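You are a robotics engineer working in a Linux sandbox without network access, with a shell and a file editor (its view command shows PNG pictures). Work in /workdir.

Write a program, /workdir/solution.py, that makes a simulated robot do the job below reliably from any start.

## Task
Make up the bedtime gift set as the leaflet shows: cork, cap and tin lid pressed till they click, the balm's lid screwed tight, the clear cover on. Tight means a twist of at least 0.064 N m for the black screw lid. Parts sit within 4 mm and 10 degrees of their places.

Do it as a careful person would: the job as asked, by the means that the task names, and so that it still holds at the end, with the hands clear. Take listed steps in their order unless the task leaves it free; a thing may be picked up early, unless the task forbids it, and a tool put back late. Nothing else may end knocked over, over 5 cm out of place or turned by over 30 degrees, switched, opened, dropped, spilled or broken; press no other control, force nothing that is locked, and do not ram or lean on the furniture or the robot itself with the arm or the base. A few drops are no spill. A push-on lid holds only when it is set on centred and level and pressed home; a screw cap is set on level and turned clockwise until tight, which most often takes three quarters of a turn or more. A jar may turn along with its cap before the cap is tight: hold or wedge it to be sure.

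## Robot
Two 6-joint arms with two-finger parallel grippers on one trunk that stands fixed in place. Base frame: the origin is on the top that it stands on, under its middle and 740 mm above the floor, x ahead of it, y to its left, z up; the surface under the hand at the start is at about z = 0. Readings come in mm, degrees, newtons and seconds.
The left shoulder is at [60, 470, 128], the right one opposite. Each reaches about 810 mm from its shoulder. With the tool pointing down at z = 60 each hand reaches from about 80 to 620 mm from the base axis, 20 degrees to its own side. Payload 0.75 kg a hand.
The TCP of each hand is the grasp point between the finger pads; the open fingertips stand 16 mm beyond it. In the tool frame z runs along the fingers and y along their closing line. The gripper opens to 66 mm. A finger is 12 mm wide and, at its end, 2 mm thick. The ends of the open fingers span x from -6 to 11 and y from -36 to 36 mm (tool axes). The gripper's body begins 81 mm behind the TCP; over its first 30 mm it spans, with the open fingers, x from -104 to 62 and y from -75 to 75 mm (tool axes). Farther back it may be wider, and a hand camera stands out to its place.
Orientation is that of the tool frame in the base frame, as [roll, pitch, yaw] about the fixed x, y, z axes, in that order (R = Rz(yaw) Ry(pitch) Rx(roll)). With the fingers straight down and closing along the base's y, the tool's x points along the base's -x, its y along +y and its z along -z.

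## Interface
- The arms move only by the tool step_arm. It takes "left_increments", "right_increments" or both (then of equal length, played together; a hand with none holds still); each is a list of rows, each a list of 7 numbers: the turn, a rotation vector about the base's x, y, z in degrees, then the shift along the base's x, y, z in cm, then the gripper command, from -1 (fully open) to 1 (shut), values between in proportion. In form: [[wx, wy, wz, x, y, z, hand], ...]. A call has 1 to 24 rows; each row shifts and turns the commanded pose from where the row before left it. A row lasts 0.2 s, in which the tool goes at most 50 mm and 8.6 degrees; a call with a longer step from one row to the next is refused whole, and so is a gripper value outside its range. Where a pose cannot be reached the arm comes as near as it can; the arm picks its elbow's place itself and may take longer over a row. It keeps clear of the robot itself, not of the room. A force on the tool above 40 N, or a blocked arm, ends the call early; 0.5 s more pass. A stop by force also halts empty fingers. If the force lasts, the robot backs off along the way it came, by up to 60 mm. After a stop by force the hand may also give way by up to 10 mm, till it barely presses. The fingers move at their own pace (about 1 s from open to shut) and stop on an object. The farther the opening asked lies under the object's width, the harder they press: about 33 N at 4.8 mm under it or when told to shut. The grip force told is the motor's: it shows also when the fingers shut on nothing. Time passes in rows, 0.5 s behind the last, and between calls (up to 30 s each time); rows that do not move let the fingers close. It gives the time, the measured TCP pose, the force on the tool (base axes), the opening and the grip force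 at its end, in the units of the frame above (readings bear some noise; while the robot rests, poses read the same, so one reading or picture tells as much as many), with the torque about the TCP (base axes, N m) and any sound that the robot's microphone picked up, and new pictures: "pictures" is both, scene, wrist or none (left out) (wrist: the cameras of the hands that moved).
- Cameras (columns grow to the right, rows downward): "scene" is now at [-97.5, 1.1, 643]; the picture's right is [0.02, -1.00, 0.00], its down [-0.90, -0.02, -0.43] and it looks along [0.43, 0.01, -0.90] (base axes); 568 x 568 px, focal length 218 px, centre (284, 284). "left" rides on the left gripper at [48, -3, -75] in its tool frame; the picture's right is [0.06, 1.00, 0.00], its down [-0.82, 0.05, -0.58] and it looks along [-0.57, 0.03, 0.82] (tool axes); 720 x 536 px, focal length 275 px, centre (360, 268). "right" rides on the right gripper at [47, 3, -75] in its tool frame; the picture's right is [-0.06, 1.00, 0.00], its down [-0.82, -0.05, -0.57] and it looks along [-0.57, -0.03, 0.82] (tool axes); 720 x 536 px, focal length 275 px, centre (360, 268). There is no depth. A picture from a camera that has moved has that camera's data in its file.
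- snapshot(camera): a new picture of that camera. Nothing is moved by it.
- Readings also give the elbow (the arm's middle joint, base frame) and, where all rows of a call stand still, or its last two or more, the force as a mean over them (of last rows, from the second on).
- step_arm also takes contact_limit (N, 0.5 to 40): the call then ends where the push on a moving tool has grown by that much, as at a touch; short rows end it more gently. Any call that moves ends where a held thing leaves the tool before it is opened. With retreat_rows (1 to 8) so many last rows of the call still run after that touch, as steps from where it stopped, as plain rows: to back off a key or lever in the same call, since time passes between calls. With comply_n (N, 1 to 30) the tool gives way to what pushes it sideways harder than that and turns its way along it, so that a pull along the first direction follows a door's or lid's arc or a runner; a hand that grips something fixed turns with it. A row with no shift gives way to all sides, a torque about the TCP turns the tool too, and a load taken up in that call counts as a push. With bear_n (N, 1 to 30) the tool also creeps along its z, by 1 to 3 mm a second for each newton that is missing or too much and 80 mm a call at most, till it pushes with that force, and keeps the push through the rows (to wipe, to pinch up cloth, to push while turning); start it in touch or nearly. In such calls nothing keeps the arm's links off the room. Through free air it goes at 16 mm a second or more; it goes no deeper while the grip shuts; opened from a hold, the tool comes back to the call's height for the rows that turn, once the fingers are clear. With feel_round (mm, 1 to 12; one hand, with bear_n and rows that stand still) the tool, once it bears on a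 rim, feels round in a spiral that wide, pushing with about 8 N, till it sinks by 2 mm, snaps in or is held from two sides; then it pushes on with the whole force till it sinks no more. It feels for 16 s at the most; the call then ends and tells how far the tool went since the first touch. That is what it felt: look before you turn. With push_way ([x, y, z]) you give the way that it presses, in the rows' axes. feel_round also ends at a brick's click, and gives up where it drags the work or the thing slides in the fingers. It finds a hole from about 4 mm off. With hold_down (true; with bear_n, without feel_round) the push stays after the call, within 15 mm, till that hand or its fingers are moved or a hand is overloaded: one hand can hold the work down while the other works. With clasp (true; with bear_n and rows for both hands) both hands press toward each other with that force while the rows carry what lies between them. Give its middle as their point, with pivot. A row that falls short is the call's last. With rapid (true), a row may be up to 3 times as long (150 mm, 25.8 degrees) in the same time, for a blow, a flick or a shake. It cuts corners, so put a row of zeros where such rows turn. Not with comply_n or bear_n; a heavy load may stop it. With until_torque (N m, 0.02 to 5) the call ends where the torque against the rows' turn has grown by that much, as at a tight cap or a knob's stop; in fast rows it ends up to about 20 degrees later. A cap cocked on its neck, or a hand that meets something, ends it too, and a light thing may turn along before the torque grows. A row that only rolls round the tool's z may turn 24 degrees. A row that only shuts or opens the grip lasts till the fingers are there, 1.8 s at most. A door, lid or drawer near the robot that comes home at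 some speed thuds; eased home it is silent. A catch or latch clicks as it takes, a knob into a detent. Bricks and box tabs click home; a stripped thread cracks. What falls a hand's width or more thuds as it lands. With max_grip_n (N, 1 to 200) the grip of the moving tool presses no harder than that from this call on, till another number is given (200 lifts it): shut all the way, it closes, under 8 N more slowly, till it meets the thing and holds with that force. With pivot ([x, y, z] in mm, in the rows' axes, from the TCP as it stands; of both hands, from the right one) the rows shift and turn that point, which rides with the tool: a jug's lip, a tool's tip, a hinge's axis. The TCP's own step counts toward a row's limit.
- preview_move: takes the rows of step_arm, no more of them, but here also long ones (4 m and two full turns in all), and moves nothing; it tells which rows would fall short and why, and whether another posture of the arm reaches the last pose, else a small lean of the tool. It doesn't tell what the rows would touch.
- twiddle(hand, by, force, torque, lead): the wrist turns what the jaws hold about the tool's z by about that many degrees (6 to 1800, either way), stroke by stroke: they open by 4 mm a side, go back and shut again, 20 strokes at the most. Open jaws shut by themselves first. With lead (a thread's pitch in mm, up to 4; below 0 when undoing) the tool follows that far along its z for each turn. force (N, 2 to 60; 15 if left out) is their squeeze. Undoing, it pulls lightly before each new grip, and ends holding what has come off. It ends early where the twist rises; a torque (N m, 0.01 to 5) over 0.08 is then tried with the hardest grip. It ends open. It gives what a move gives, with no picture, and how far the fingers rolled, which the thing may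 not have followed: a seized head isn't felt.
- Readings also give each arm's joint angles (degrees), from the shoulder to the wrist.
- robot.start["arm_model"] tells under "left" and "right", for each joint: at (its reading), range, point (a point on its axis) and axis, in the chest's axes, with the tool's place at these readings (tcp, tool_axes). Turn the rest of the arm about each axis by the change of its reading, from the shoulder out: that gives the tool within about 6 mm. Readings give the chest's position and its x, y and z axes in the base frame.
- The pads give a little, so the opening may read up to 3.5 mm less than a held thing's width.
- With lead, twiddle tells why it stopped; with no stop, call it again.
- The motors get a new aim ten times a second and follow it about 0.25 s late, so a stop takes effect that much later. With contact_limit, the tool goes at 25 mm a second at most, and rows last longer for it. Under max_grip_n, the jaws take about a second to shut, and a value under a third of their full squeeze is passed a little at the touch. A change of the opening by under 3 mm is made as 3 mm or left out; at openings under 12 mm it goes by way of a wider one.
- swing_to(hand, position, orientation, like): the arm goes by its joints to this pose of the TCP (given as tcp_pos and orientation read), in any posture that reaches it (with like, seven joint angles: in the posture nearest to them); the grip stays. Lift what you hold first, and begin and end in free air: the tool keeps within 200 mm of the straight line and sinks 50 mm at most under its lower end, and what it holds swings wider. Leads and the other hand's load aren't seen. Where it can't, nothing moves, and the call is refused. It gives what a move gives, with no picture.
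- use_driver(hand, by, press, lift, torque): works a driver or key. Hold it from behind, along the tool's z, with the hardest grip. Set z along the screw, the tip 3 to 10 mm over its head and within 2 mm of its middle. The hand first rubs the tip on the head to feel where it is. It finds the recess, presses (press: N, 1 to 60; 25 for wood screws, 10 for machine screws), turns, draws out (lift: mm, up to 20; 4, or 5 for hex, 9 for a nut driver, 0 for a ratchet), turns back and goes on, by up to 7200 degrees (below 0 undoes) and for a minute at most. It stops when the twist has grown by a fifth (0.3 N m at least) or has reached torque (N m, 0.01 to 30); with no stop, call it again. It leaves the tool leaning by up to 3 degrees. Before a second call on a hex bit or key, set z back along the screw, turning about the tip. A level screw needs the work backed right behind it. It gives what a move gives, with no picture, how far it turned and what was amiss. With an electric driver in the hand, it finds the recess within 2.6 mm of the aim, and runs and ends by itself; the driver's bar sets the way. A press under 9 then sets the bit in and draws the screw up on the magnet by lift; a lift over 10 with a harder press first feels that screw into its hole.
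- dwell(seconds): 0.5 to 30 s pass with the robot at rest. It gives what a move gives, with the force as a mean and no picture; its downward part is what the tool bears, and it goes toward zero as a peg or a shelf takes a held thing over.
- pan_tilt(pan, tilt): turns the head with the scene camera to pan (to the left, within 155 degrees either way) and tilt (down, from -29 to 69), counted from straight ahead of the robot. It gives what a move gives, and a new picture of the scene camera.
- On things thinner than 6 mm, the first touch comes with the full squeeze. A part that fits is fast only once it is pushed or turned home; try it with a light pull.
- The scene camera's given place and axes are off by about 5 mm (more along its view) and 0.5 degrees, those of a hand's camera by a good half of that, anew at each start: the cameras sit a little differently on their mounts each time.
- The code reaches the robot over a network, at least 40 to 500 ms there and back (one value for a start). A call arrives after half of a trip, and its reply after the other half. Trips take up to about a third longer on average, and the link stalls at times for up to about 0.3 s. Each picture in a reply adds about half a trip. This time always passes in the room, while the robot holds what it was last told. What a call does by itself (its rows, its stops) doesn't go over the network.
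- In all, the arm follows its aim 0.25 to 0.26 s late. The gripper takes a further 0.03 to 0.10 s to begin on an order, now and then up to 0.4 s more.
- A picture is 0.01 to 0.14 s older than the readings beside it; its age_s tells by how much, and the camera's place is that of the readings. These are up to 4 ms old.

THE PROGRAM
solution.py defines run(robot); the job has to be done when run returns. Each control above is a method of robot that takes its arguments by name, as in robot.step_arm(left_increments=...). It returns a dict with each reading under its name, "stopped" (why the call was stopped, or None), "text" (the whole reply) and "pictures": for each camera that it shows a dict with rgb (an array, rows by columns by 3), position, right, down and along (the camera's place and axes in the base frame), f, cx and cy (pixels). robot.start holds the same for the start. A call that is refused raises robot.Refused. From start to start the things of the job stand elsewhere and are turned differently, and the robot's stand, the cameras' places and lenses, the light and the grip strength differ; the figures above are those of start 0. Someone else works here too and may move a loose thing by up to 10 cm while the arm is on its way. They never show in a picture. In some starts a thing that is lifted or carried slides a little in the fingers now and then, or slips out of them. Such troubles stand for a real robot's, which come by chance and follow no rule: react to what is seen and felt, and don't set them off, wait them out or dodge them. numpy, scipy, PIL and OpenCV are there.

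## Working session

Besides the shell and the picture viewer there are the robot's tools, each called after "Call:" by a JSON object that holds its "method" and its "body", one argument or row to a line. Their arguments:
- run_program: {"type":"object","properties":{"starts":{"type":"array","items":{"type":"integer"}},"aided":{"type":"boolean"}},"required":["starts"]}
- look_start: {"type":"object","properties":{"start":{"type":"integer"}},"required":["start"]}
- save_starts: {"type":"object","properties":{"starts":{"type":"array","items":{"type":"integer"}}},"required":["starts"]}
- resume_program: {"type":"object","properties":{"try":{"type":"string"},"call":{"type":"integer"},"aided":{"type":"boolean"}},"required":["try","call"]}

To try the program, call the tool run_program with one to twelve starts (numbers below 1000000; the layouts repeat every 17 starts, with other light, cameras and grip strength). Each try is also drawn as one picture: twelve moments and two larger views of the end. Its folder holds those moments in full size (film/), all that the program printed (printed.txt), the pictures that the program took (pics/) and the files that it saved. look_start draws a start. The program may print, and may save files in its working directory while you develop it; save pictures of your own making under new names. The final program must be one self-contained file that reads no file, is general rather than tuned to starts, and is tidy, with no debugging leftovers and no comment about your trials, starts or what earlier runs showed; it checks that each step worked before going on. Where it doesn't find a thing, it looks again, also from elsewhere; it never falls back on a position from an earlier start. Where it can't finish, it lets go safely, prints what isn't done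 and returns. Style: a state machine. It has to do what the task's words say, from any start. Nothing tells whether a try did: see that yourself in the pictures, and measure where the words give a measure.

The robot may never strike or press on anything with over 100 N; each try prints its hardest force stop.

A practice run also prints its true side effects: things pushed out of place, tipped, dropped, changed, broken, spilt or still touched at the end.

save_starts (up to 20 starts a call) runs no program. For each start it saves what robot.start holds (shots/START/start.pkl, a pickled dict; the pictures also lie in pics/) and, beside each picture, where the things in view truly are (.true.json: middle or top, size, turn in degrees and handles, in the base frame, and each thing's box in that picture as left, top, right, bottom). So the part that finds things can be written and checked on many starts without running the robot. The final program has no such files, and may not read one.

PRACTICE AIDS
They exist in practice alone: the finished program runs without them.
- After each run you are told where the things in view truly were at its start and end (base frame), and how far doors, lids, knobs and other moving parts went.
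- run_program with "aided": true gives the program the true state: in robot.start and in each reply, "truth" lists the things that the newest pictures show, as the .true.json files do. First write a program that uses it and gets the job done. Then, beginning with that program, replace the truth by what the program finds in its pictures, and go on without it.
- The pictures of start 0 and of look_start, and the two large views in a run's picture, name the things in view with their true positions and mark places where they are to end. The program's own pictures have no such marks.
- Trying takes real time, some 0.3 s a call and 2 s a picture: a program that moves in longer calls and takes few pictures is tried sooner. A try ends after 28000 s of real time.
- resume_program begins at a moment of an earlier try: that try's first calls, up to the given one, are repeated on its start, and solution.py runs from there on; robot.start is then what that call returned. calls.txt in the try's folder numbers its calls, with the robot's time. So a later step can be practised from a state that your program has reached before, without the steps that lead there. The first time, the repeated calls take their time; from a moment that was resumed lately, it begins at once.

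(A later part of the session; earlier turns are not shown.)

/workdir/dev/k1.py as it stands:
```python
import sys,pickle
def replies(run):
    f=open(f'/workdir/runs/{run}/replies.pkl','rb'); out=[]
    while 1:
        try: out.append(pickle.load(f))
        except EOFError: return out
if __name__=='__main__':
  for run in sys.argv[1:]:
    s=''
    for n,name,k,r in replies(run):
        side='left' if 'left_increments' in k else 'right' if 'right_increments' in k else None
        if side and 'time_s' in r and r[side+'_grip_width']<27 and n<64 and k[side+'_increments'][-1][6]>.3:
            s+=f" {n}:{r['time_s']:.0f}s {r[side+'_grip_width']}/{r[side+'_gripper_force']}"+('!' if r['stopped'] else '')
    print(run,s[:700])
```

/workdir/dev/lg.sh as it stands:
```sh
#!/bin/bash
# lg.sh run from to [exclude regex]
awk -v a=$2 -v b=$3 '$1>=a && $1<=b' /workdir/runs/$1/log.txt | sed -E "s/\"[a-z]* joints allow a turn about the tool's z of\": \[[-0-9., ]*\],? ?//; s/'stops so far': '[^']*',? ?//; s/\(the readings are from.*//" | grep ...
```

View /tmp/m.png

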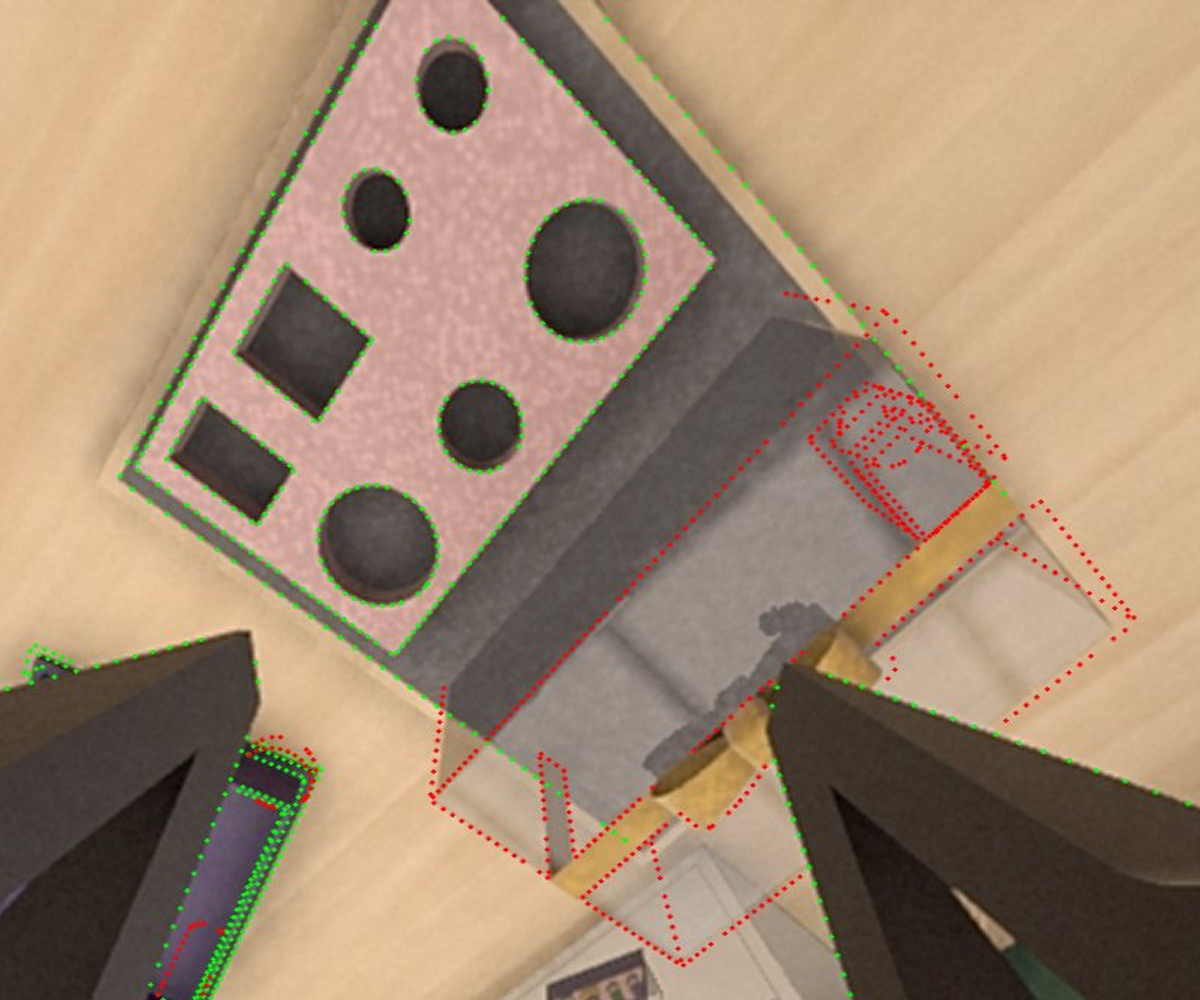

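```bash
cd /workdir; grep -H -E "slipped|thud|left the tool|leaves the tool|no longer" runs/0{09,1*}_*/log.txt | sed -E "s/\"[a-z]* joints allow[^]]*\],? ?//" | cut -c1-260; echo; grep -h "TROUBLE" runs/01[3-6]*/log.txt | sed -E 's/^ *[0-9]+ +[0-9]+ //' | cut -c1-90 | sort | uniq -c | sort -rn; echo; grep -H "wide" runs/016*/log.txt | grep -Ev "cork|box|board|BAD" | sed -E 's/ +/ /g; s/runs.016_//; s/.log.txt//' | cut -c1-120
```

```text
runs/013_start0/log.txt: 24    87 !! step_arm {'stopped': 'stopped in row 1 (left hand): the held thing left the tool; the commanded pose is now the measured one', 'stopped in row 1 (left hand)': 'the held thing left the tool; the commanded pose is now the mea
runs/013_start0/log.txt: 24    87 TROUBLE insert the left arm stopped: stopped in row 1 (left hand): the held thing left the tool; the commanded pose is now the measured one
runs/013_start0/log.txt: 34   121 !! step_arm {'stopped': 'stopped in row 1 (right hand): the held thing left the tool; the commanded pose is now the measured one', 'stopped in row 1 (right hand)': 'the held thing left the tool; the commanded pose is now the m
runs/013_start0/log.txt: 34   121 TROUBLE carry the right arm stopped: stopped in row 1 (right hand): the held thing left the tool; the commanded pose is now the measured one
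runs/013_start0/log.txt: 44   152 TROUBLE carry the foam has slipped out
runs/013_start0/log.txt: 73   227 !! step_arm {'stopped': 'stopped in row 5 (right hand): the held thing left the tool; the commanded pose is now the measured one', 'stopped in row 5 (right hand)': 'the held thing left the tool; the commanded pose is now the m
runs/013_start0/log.txt: 73   227 TROUBLE insert the right arm stopped: stopped in row 5 (right hand): the held thing left the tool; the commanded pose is now the measured one
runs/013_start1/log.txt: 19    74 !! step_arm {'stopped': 'stopped in row 5 (left hand): the held thing left the tool; the commanded pose is now the measured one', 'stopped in row 5 (left hand)': 'the held thing left the tool; the commanded pose is now the mea
runs/013_start1/log.txt: 19    74 TROUBLE insert the left arm stopped: stopped in row 5 (left hand): the held thing left the tool; the commanded pose is now the measured one
runs/013_start2/log.txt: 18    76 TROUBLE carry the foam has slipped out
runs/013_start3/log.txt: 17    89 !! step_arm {'stopped': 'stopped in row 15 (left hand): the held thing left the tool; the commanded pose is now the measured one', 'stopped in row 15 (left hand)': 'the held thing left the tool; the commanded pose is now the m
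runs/013_start3/log.txt: 17    89 TROUBLE carry the left arm stopped: stopped in row 15 (left hand): the held thing left the tool; the commanded pose is now the measured one
runs/013_start5/log.txt: 21    72 TROUBLE grasp the foam has slipped out
runs/013_start5/log.txt: 30   106 !! step_arm {'stopped': 'stopped in row 18 (left hand): the held thing left the tool; the commanded pose is now the measured one', 'stopped in row 18 (left hand)': 'the held thing left the tool; the commanded pose is now the m
runs/013_start5/log.txt: 30   106 TROUBLE carry the left arm stopped: stopped in row 18 (left hand): the held thing left the tool; the commanded pose is now the measured one
runs/013_start8/log.txt: 39   140 TROUBLE insert the foam has slipped out
runs/015_start10/log.txt:164   468 !! step_arm {'stopped': 'stopped in row 5 (left hand): the held thing left the tool; the commanded pose is now the measured one', 'stopped in row 5 (left hand)': 'the held thing left the tool; the commanded pose is now the me
runs/015_start10/log.txt:164   468 TROUBLE carry the left arm stopped: stopped in row 5 (left hand): the held thing left the tool; the commanded pose is now the measured one

     27 TROUBLE approach no grip on the tea caddy leaves room for the hand
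     21 TROUBLE approach no grip on the tin lid leaves room for the hand
     10 TROUBLE approach no grip on the screw lid leaves room for the hand
      9 TROUBLE inspect the tea caddy does not sit in its place
      9 TROUBLE approach the box is not to be seen
      8 TROUBLE approach the foam is not to be seen
      7 TROUBLE approach no grip on the foam leaves room for the hand
      7 TROUBLE approach no grip on the balm jar leaves room for the hand
      6 TROUBLE grasp the screw lid is not between the fingers
      6 TROUBLE approach the cover is not to be seen
      4 TROUBLE insert the cover does not go into its place
      3 TROUBLE press the spray cap has not clicked
      3 TROUBLE inspect the screw lid does not sit in its place
      3 TROUBLE inspect the cover does not sit in its place
      2 TROUBLE inspect the foam does not sit in its place
      2 TROUBLE insert the spray cap does not go into its place
      2 TROUBLE insert the left arm cannot reach where it has to go
      2 TROUBLE insert the foam does not go into its place
      2 TROUBLE grasp the balm jar is not between the fingers
      2 TROUBLE carry the foam has slipped out
      2 TROUBLE approach the screw lid is not where it seems to be
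      2 TROUBLE approach the cork is not to be seen
      1 TROUBLE inspect the spray cap does not sit in its place
      1 TROUBLE inspect the green roll-on does not sit in its place
      1 TROUBLE inspect the cork does not sit in its place
      1 TROUBLE insert the right arm stopped: stopped in row 5 (right hand): the held thing left t
      1 TROUBLE insert the left arm stopped: stopped in row 5 (left hand): the held thing left the
      1 TROUBLE insert the left arm stopped: stopped in row 1 (left hand): the held thing left the
      1 TROUBLE insert the foam has slipped out
      1 TROUBLE grasp the left arm stopped: stopped in row 2 (left hand): the force on the tool pa
      1 TROUBLE grasp the foam has slipped out
      1 TROUBLE carry the right arm stopped: stopped in row 1 (right hand): the held thing left th
      1 TROUBLE carry the left arm stopped: stopped in row 5 (left hand): the held thing left the 
      1 TROUBLE carry the left arm stopped: stopped in row 18 (left hand): the held thing left the
      1 TROUBLE carry the left arm stopped: stopped in row 15 (left hand): the held thing left the
      1 TROUBLE approach no grip on the cork leaves room for the hand

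start11:375 1021 fit cover ok s0.76 v0.36 u0 wide [-0.15 2.44 0.07 1.29 0.08 -0.08]
start12: 11 61 fit foam ok s0.96 v0.34 u0 wide [ 2.78 0.45 -0.02 -0.01 -0.02 -0.17]
start12: 47 178 fit mist bottle ok s0.52 v0.99 u2 wide [ 0.05 -0.17 -1.79 -0.07 -0.12 0. ]
start12: 59 210 fit candle tin ok s0.64 v0.98 u3 wide [-0.01 -0.06 -4.14 -0.16 -0.01 -0.01]
start12: 71 239 fit tin lid ok s0.86 v1.00 u40 wide [-28.9 -9.94 -0.47 -0.01 -0.01 -1.34]
start14: 12 88 fit candle tin ok s0.79 v1.00 u1 wide [ 2.16 -3.3 0.18 -0.04 -0.08 -0.12]
start14: 42 180 fit salts jar ok s0.83 v1.00 u4 wide [-0.06 -0.11 -5.58 -0.16 -0. -0.01]
start14: 59 223 fit mist bottle ok s0.52 v0.96 u2 wide [-0.04 0.08 -3.86 0.04 0.11 -0.02]
start14:115 357 fit spray cap ok s0.71 v0.39 u1 wide [ 3.81 3.94 -3.9 5.89 -3.88 -1.67]
start3: 96 310 fit spray cap ok s0.88 v0.63 u1 wide [ 0.34 0.22 -3.97 -7.86 7.08 -0.73]
start4: 12 78 fit candle tin ok s0.73 v1.00 u1 wide [ 1.46 -3.83 0.06 -0.04 -0.07 1.09]
start6: 10 62 fit cover ok s0.61 v0.85 u4 wide [ 7.25 -3.48 0.4 -0.02 0.19 -0.32]
start6: 12 84 fit tea caddy ok s0.61 v0.85 u2 wide [ 0.31 -5.81 -0.54 0.08 0.01 -0.25]
start6: 12 84 fit candle tin ok s0.70 v1.00 u3 wide [ 0.74 -7.76 -0.44 0. 0.04 -1.01]
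start6: 28 142 fit tea caddy ok s0.59 v0.73 u3 wide [-0.72 7.01 -0.29 -0.03 0.04 0.34]
start6: 45 184 fit candle tin ok s0.62 v0.64 u2 wide [-0.73 6.75 0.15 0.07 -0.09 0.24]
start6: 92 305 fit purple roll-on ok s0.51 v0.76 u7 wide [ 2.27 9.8 0.21 0.03 0.22 -2.95]
start6:103 333 fit spray cap ok s0.64 v0.53 u3 wide [ 3.13 1.59 -4.41 -0.02 -0.02 -0.01]
start7: 12 102 fit mist bottle ok s0.55 v0.81 u11 wide [-14.69 -1.1 -1. -0.04 0.25 -0.38]
start7: 12 102 fit green roll-on ok s0.71 v1.00 u7 wide [-12.68 -0.34 -0.05 0.01 -0.12 -0.12]
start7: 12 102 fit tea caddy ok s0.62 v0.87 u9 wide [-11.94 -5.44 -0.65 0.08 -0.06 -0.7 ]
start7: 12 102 fit candle tin ok s0.72 v1.00 u10 wide [-11.98 -3.62 -0.91 -0.01 0.09 2.9 ]
start7: 12 102 fit balm jar ok s0.61 v0.69 u5 wide [-10.21 2.48 -0.13 0.03 -0.04 1.69]
start7: 12 102 fit spray cap ok s0.86 v0.73 u5 wide [-11.15 -3.55 0.15 -0.01 -0. 0.11]
start7: 12 102 fit tin lid ok s0.66 v1.00 u5 wide [-11.13 -1.36 -0.29 0.02 0. -0.34]
start7: 12 102 fit screw lid ok s0.71 v1.00 u5 wide [-11.37 -1.34 -0.24 -0.01 -0.02 -0.39]
start7: 17 150 fit foam ok s0.81 v1.00 u14 wide [-2.27 6.39 1.6 0.34 0.12 0.58]
start7: 23 186 fit mist bottle ok s0.67 v1.00 u6 wide [12.56 2.72 -0.03 -0. -0.03 0.72]
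start7: 23 186 fit green roll-on ok s0.72 v1.00 u4 wide [10.11 1.21 -0.1 -0.01 -0.07 -1.1 ]
start7: 23 186 fit purple roll-on ok s0.68 v1.00 u7 wide [12.13 4.72 -0.01 0.03 0.02 0.19]
start7: 23 186 fit tea caddy ok s0.58 v1.00 u6 wide [10.11 5.98 -0.03 0.05 0.01 0.56]
start7: 23 186 fit candle tin ok s0.74 v1.00 u7 wide [10.03 3.72 0. 0.02 -0.01 7.89]
start7: 23 186 fit balm jar ok s0.84 v1.00 u3 wide [ 8.21 -1.49 0.19 -0. -0.06 -1.55]
start7: 23 186 fit spray cap ok s0.95 v1.00 u4 wide [ 9.37 3.46 0.32 -0.02 0.05 1.32]
start7: 23 186 fit tin lid ok s0.88 v1.00 u3 wide [ 9.03 1.3 -0.02 0.02 -0.04 -0.26]
start7: 23 186 fit screw lid ok s0.68 v1.00 u5 wide [10.27 1.93 0.27 0. 0.02 -0.96]
start7: 30 232 fit foam ok s0.95 v0.50 u1 wide [-0.57 3.15 -0.08 -0.01 -0.05 0.31]
```

```bash
cd /workdir; for s in 3 6 9 11 12 14; do echo -n "$s: "; grep "SCREW" runs/016_start$s/log.txt | tail -11 | awk '$4=="held"{printf "HELD %s ",$5; next} {printf "%s:T%s/%s lid%s box%s | ", $4,$6,$8,$16,$NF}' | sed 's/\.0,//g; s/\.0 / /g'; echo; grep "SCREW" runs/016_start$s/log.txt | head -2 | cut -c1-150; grep "closed.*rolled" runs/016_start$s/log.txt | awk '{printf "regrip w%s rolled %s; ",$4,$8}'; echo; done
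```

```text
3: 487:T-0.02/0.04 lid29 box-70.00 | 495:T0.05/0.04 lid21 box-70.00 | 503:T-0.00/0.04 lid13 box-70.00 | 511:T0.03/0.04 lid5 box-70.00 | 519:T0.04/0.04 lid-3 box-70.00 | 527:T0.11/0.04 lid-11 box-70.00 | 530:T0.08/0.04 lid-14 box-70.00 | 538:T0.13/0.04 lid-21 box-70.00 | 541:T0.08/0.04 lid-25 box-70.00 | 549:T0.56/0.04 lid-29 box-70.00 | HELD 0.52 
192   527 SCREW 15 T 0.03 fr 0.05 Fz 8.60 w 32.90 ([266.0, -97.0, 53.0], 141.0, 1, [46.0, 60.0]) -70.00 -70.00
193   528 SCREW 30 T 0.04 fr 0.05 Fz 8.10 w 32.90 ([266.0, -97.0, 53.0], 126.0, 1, [46.0, 60.0]) -70.00 -70.00
regrip w32.90 rolled -111.08; regrip w32.90 rolled -112.72; 
6: 476:T-0.01/0.03 lid38 box-96.00 | 484:T0.04/0.04 lid30 box-96.00 | 492:T-0.05/0.03 lid22 box-96.00 | 500:T0.08/0.04 lid14 box-96.00 | 508:T-0.02/0.03 lid6 box-96.00 | 516:T0.02/0.03 lid-2 box-96.00 | 524:T0.05/0.03 lid-10 box-96.00 | 532:T0.09/0.04 lid-18 box-96.00 | 540:T0.08/0.04 lid-26 box-96.00 | 548:T0.45/0.04 lid-32 box-96.00 | HELD 0.41 
176   518 SCREW 15 T 0.11 fr 0.05 Fz 6.10 w 32.80 ([264.0, -61.0, 53.0], 138.0, 1, [46.0, 60.0]) -96.00 -96.00
177   519 SCREW 30 T 0.01 fr 0.05 Fz 9.20 w 32.80 ([264.0, -60.0, 53.0], 124.0, 1, [46.0, 60.0]) -95.00 -96.00
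regrip w32.80 rolled -110.82; regrip w32.80 rolled -112.74; 
9: 490:T0.04/0.04 lid32 box-96.00 | 498:T0.00/0.04 lid24 box-96.00 | 506:T0.05/0.04 lid16 box-96.00 | 514:T0.04/0.04 lid8 box-96.00 | 522:T0.04/0.04 lid0 box-96.00 | 530:T0.08/0.04 lid-8 box-96.00 | 538:T0.13/0.04 lid-16 box-96.00 | 541:T0.15/0.04 lid-19 box-96.00 | 544:T0.14/0.04 lid-22 box-96.00 | 547:T0.18/0.04 lid-24 box-96.00 | HELD 0.14 
199   544 SCREW 15 T 0.10 fr 0.05 Fz 7.90 w 33.00 ([221.0, -70.0, 53.0], 144.0, 0, [46.0, 60.0]) -96.00 -96.00
200   545 SCREW 30 T 0.05 fr 0.05 Fz 9.80 w 33.00 ([221.0, -70.0, 53.0], 129.0, 1, [46.0, 60.0]) -96.00 -96.00
regrip w32.80 rolled -111.45; regrip w32.80 rolled -111.79; 
11: 492:T0.08/0.08 lid-23 box-89.00 | 500:T0.11/0.08 lid-31 box-88.00 | 508:T0.11/0.08 lid-39 box-88.00 | 516:T0.10/0.08 lid-47 box-88.00 | 524:T0.08/0.08 lid-55 box-88.00 | 532:T0.15/0.08 lid-63 box-88.00 | 535:T0.11/0.08 lid-66 box-89.00 | 543:T0.21/0.08 lid-73 box-89.00 | 546:T0.14/0.08 lid-77 box-89.00 | 554:T0.44/0.08 lid-82 box-92.00 | HELD 0.45 
199   567 SCREW 15 T 0.05 fr 0.05 Fz 7.30 w 32.50 ([242.0, -73.0, 53.0], 92.0, 0, [47.0, 60.0]) -89.00 -89.00
200   569 SCREW 30 T 0.08 fr 0.05 Fz 6.50 w 32.50 ([242.0, -73.0, 53.0], 77.0, 0, [46.0, 60.0]) -89.00 -89.00
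regrip w32.90 rolled -113.28; regrip w32.90 rolled -112.31; 
12: 487:T0.06/0.06 lid-9 box-95.00 | 495:T0.07/0.06 lid-18 box-95.00 | 503:T0.04/0.06 lid-25 box-95.00 | 511:T0.06/0.06 lid-33 box-95.00 | 519:T0.08/0.06 lid-42 box-95.00 | 527:T0.10/0.06 lid-49 box-95.00 | 535:T0.11/0.06 lid-57 box-95.00 | 543:T0.14/0.06 lid-65 box-95.00 | 546:T0.18/0.06 lid-68 box-95.00 | 549:T0.47/0.06 lid-69 box-95.00 | HELD 0.42 
174   506 SCREW 15 T 0.06 fr 0.05 Fz 8.50 w 32.40 ([271.0, -29.0, 53.0], 101.0, 0, [46.0, 60.0]) -95.00 -95.00
175   508 SCREW 30 T 0.06 fr 0.05 Fz 7.00 w 32.40 ([271.0, -29.0, 53.0], 86.0, 0, [46.0, 60.0]) -95.00 -95.00
regrip w32.90 rolled -111.67; regrip w32.90 rolled -111.48; 
14: 480:T0.04/0.03 lid-12 box-90.00 | 488:T0.04/0.03 lid-20 box-90.00 | 496:T0.04/0.03 lid-28 box-90.00 | 504:T0.01/0.03 lid-36 box-90.00 | 512:T0.01/0.03 lid-44 box-90.00 | 520:T0.03/0.03 lid-52 box-90.00 | 528:T0.11/0.03 lid-60 box-90.00 | 531:T0.09/0.03 lid-63 box-90.00 | 539:T0.09/0.03 lid-71 box-90.00 | 547:T0.18/0.03 lid-78 box-90.00 | HELD 0.16 
201   584 SCREW 15 T 0.05 fr 0.05 Fz 10.90 w 32.60 ([218.0, -108.0, 53.0], 90.0, 1, [46.0, 60.0]) -90.00 -90.00
202   585 SCREW 30 T 0.05 fr 0.05 Fz 11.00 w 32.60 ([218.0, -108.0, 53.0], 75.0, 2, [46.0, 60.0]) -90.00 -90.00
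regrip w32.30 rolled -113.29; regrip w32.60 rolled -113.26; 
```

```bash
cd /workdir; W=170 dev/lg.sh 015_start10 158 170 "fit |search"; cd dev; python3 - <<'E'
from k1 import replies
for n,name,k,r in replies('015_start10'):
    if 160<=n<=166:
        t=[x for x in r.get('truth') or [] if 'cover' in x['name']]
        print(n,r.get('time_s'),r.get('left_tcp_pos'),r.get('left_grip_width'),len(k.get('left_increments',[])),t and (t[0]['centre'],t[0]['tilt']),r.get('heard'))
E
cd ..; grep -H "fit .* ok.*wide" runs/01[45]*/log.txt | grep -Ev "cork|box|board|foam" | sed -E 's/ +/ /g; s/runs.//; s/.log.txt//' | awk '$2>30' | cut -c1-110 | head -30; grep -n "STATE" runs/016_start14/log.txt | sed -n 6,22p | cut -c1-60
```

```text
158 448 RESULT screw lid True [-0.22 -0.05 -1.21 -0.43 -0.88 0.] ([205.0, -14.0, 50.0], -153.0, 0, [43.0, 56.0]) box ([167.0, -3.0, 17.0], 44.0, 0, [0.0, 34.0])
158 448 STATE choose screw lid
158 448 CHECKPOINT approach
158 448 STATE approach cover
158 448 plan left cover cost 3.67 yaw -96.75 -108.29 lean 0.05 spin 0.00 stretch 0.91
160 457 STATE grasp cover
161 460 grip err [-0.34 -0.86 0.6 -0.55 -0.27 0.27] [1.2, 0.1, 5.1]
162 463 closed 19.00 of 20 force 30.30
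163 465 in hand vs plan [0.51 0.1 0.79 0.73 0.52 0.17] width 19.00
163 465 CHECKPOINT carry
163 465 STATE carry cover
164 468 !! step_arm {'stopped': 'stopped in row 5 (left hand): the held thing left the tool; the commanded pose is now the measured one', 'stopped in row 5 (left hand)': 
164 468 TROUBLE carry the left arm stopped: stopped in row 5 (left hand): the held thing left the tool; the commanded pose is now the measured one
164 468 STATE recover cover
166 472 STATE approach cover
169 476 plan left cover cost 3.37 yaw 87.30 -136.00 lean 0.01 spin 0.00 stretch 0.87
170 497 STATE grasp cover
160 457.1 [409.5, 343.5, 194.0] 37.2 15 ([407.0, 343.0, 73.0], 0) None
161 460.4 [407.4, 342.6, 131.3] 37.2 8 ([407.0, 343.0, 73.0], 0) None
162 462.7 [407.5, 342.1, 130.6] 19.0 3 ([407.0, 343.0, 73.0], 0) None
163 464.8 [409.4, 341.9, 154.7] 19.0 6 ([408.0, 343.0, 97.0], 1) None
164 468.0 [339.4, 194.4, 171.4] 0.0 15 ([387.0, 269.0, 73.0], 0) None
165 469.1 [339.4, 194.5, 171.3] 0.0 1 ([387.0, 269.0, 73.0], 0) None
166 471.5 [339.5, 194.4, 171.1] 37.0 3 ([387.0, 269.0, 73.0], 0) None
014_start0:135 341 fit candle tin ok s0.71 v0.59 u1 wide [-1.84 3.06 0.26 -0.05 0. 0.11]
014_start0:148 378 fit tin lid ok s0.79 v0.19 u1 wide [-5.13 2.13 0. 0.01 -0.01 -0.16]
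014_start0:164 418 fit tin lid ok s0.56 v1.00 u5 wide [ 5.03 -2.12 -0.47 -0.03 -0.06 -1.77]
014_start0:172 435 fit tin lid ok s0.66 v0.87 u2 wide [ 0.1 -0.41 -0.55 0.73 -4.98 -1.7 ]
014_start0:174 440 fit tin lid ok s0.74 v0.87 u1 wide [-1.18 -0.77 0.7 2.82 -0.14 0.59]
014_start0:178 449 fit tin lid ok s0.84 v0.59 u1 wide [ 1.24 1.12 -1.13 0.62 -1.22 -0.47]
014_start0:189 478 fit purple roll-on ok s0.60 v0.49 u1 wide [-0.44 3.01 0.08 -0.07 0.03 -0.71]
014_start0:200 501 fit spray cap ok s0.74 v0.81 u1 wide [ 0.23 0.33 -2.13 -0.9 3.35 1.04]
014_start0:205 512 fit spray cap ok s0.76 v0.59 u0 wide [ 2.36 1.81 -3.11 -0.15 -1.93 -2.45]
014_start0:207 518 fit spray cap ok s0.76 v0.77 u4 wide [-2.1 -2.05 1.76 -6.05 6.32 0.45]
014_start0:215 534 fit spray cap ok s0.78 v0.43 u1 wide [ 2.49 2.31 -1.08 5.55 -6.29 3.27]
014_start0:217 540 fit spray cap ok s0.75 v0.78 u6 wide [-3.09 -2.45 2.56 -6.98 8.22 -1.65]
014_start0:219 545 fit spray cap ok s0.69 v0.75 u0 wide [ 0.52 0.39 -0.92 0.31 -0.56 -1.82]
014_start0:223 554 fit spray cap ok s0.75 v0.45 u1 wide [ 2.16 2.05 -0.87 5.23 -4.62 -6.69]
014_start0:225 559 fit spray cap ok s0.72 v0.76 u5 wide [-2.61 -2.98 2.6 -7.3 5.83 -1.25]
014_start0:232 574 fit spray cap ok s0.78 v0.41 u3 wide [ 2.1 2.67 -1.47 5.75 -3.93 1.27]
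014_start0:234 579 fit spray cap ok s0.75 v0.76 u4 wide [-2.17 -2.57 1.9 -6.48 5.25 0.82]
014_start0:239 591 fit spray cap ok s0.75 v0.42 u2 wide [ 1.67 2.36 -1.14 5.18 -3.16 -0.55]
014_start0:241 595 fit spray cap ok s0.72 v0.78 u2 wide [-1.75 -2.41 1.76 -5.44 2.98 -0.21]
014_start0:249 613 fit spray cap ok s0.74 v0.41 u3 wide [ 2.17 2.86 -1.6 5.39 -3.03 0.45]
014_start0:251 619 fit spray cap ok s0.78 v0.76 u3 wide [-2.36 -3.05 2.96 -4.63 1.31 -0.76]
014_start0:257 633 fit spray cap ok s0.72 v0.46 u3 wide [ 3.21 2.11 -2.48 -0.2 -2.26 -0.33]
014_start0:259 638 fit spray cap ok s0.66 v0.75 u5 wide [-3.35 -2.2 3. 2.01 4.18 -0.74]
014_start0:263 648 fit spray cap ok s0.75 v0.41 u3 wide [ 2.58 3.38 -3.04 2.24 -2.5 1.67]
014_start0:265 654 fit spray cap ok s0.73 v0.79 u3 wide [-2.49 -3.16 2.92 -3.37 2.87 -2.03]
014_start0:284 692 fit spray cap ok s0.88 v0.60 u2 wide [ 3.11 1.41 -5.57 1.7 -4.93 -0.03]
014_start0:288 702 fit spray cap ok s0.68 v0.64 u3 wide [ 0.29 -0.23 0.73 -0.3 0.95 0.31]
014_start0:293 710 fit spray cap ok s0.79 v0.89 u3 wide [-2.96 -0.87 3.85 -2. 4.18 -0.06]
014_start0:327 797 fit tea caddy ok s0.73 v1.00 u0 wide [ 2.08 0.49 -3.44 0.68 -0.34 0.05]
014_start0:328 801 fit tea caddy ok s0.70 v1.00 u0 wide [-0.52 -0.2 1.05 0.23 1.63 0.12]
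111: 17   108 STATE insert foam
142: 34   154 STATE release foam
143: 35   158 STATE inspect foam
147: 36   160 STATE choose foam
149: 36   160 STATE approach salts jar
158: 38   168 STATE grasp salts jar
165: 41   175 STATE carry salts jar
169: 42   180 STATE insert salts jar
186: 49   194 STATE release salts jar
187: 50   196 STATE inspect salts jar
192: 51   199 STATE choose salts jar
194: 51   199 STATE approach mist bottle
205: 52   204 STATE grasp mist bottle
213: 56   214 STATE carry mist bottle
217: 57   218 STATE insert mist bottle
239: 70   241 STATE release mist bottle
240: 71   243 STATE inspect mist bottle
```

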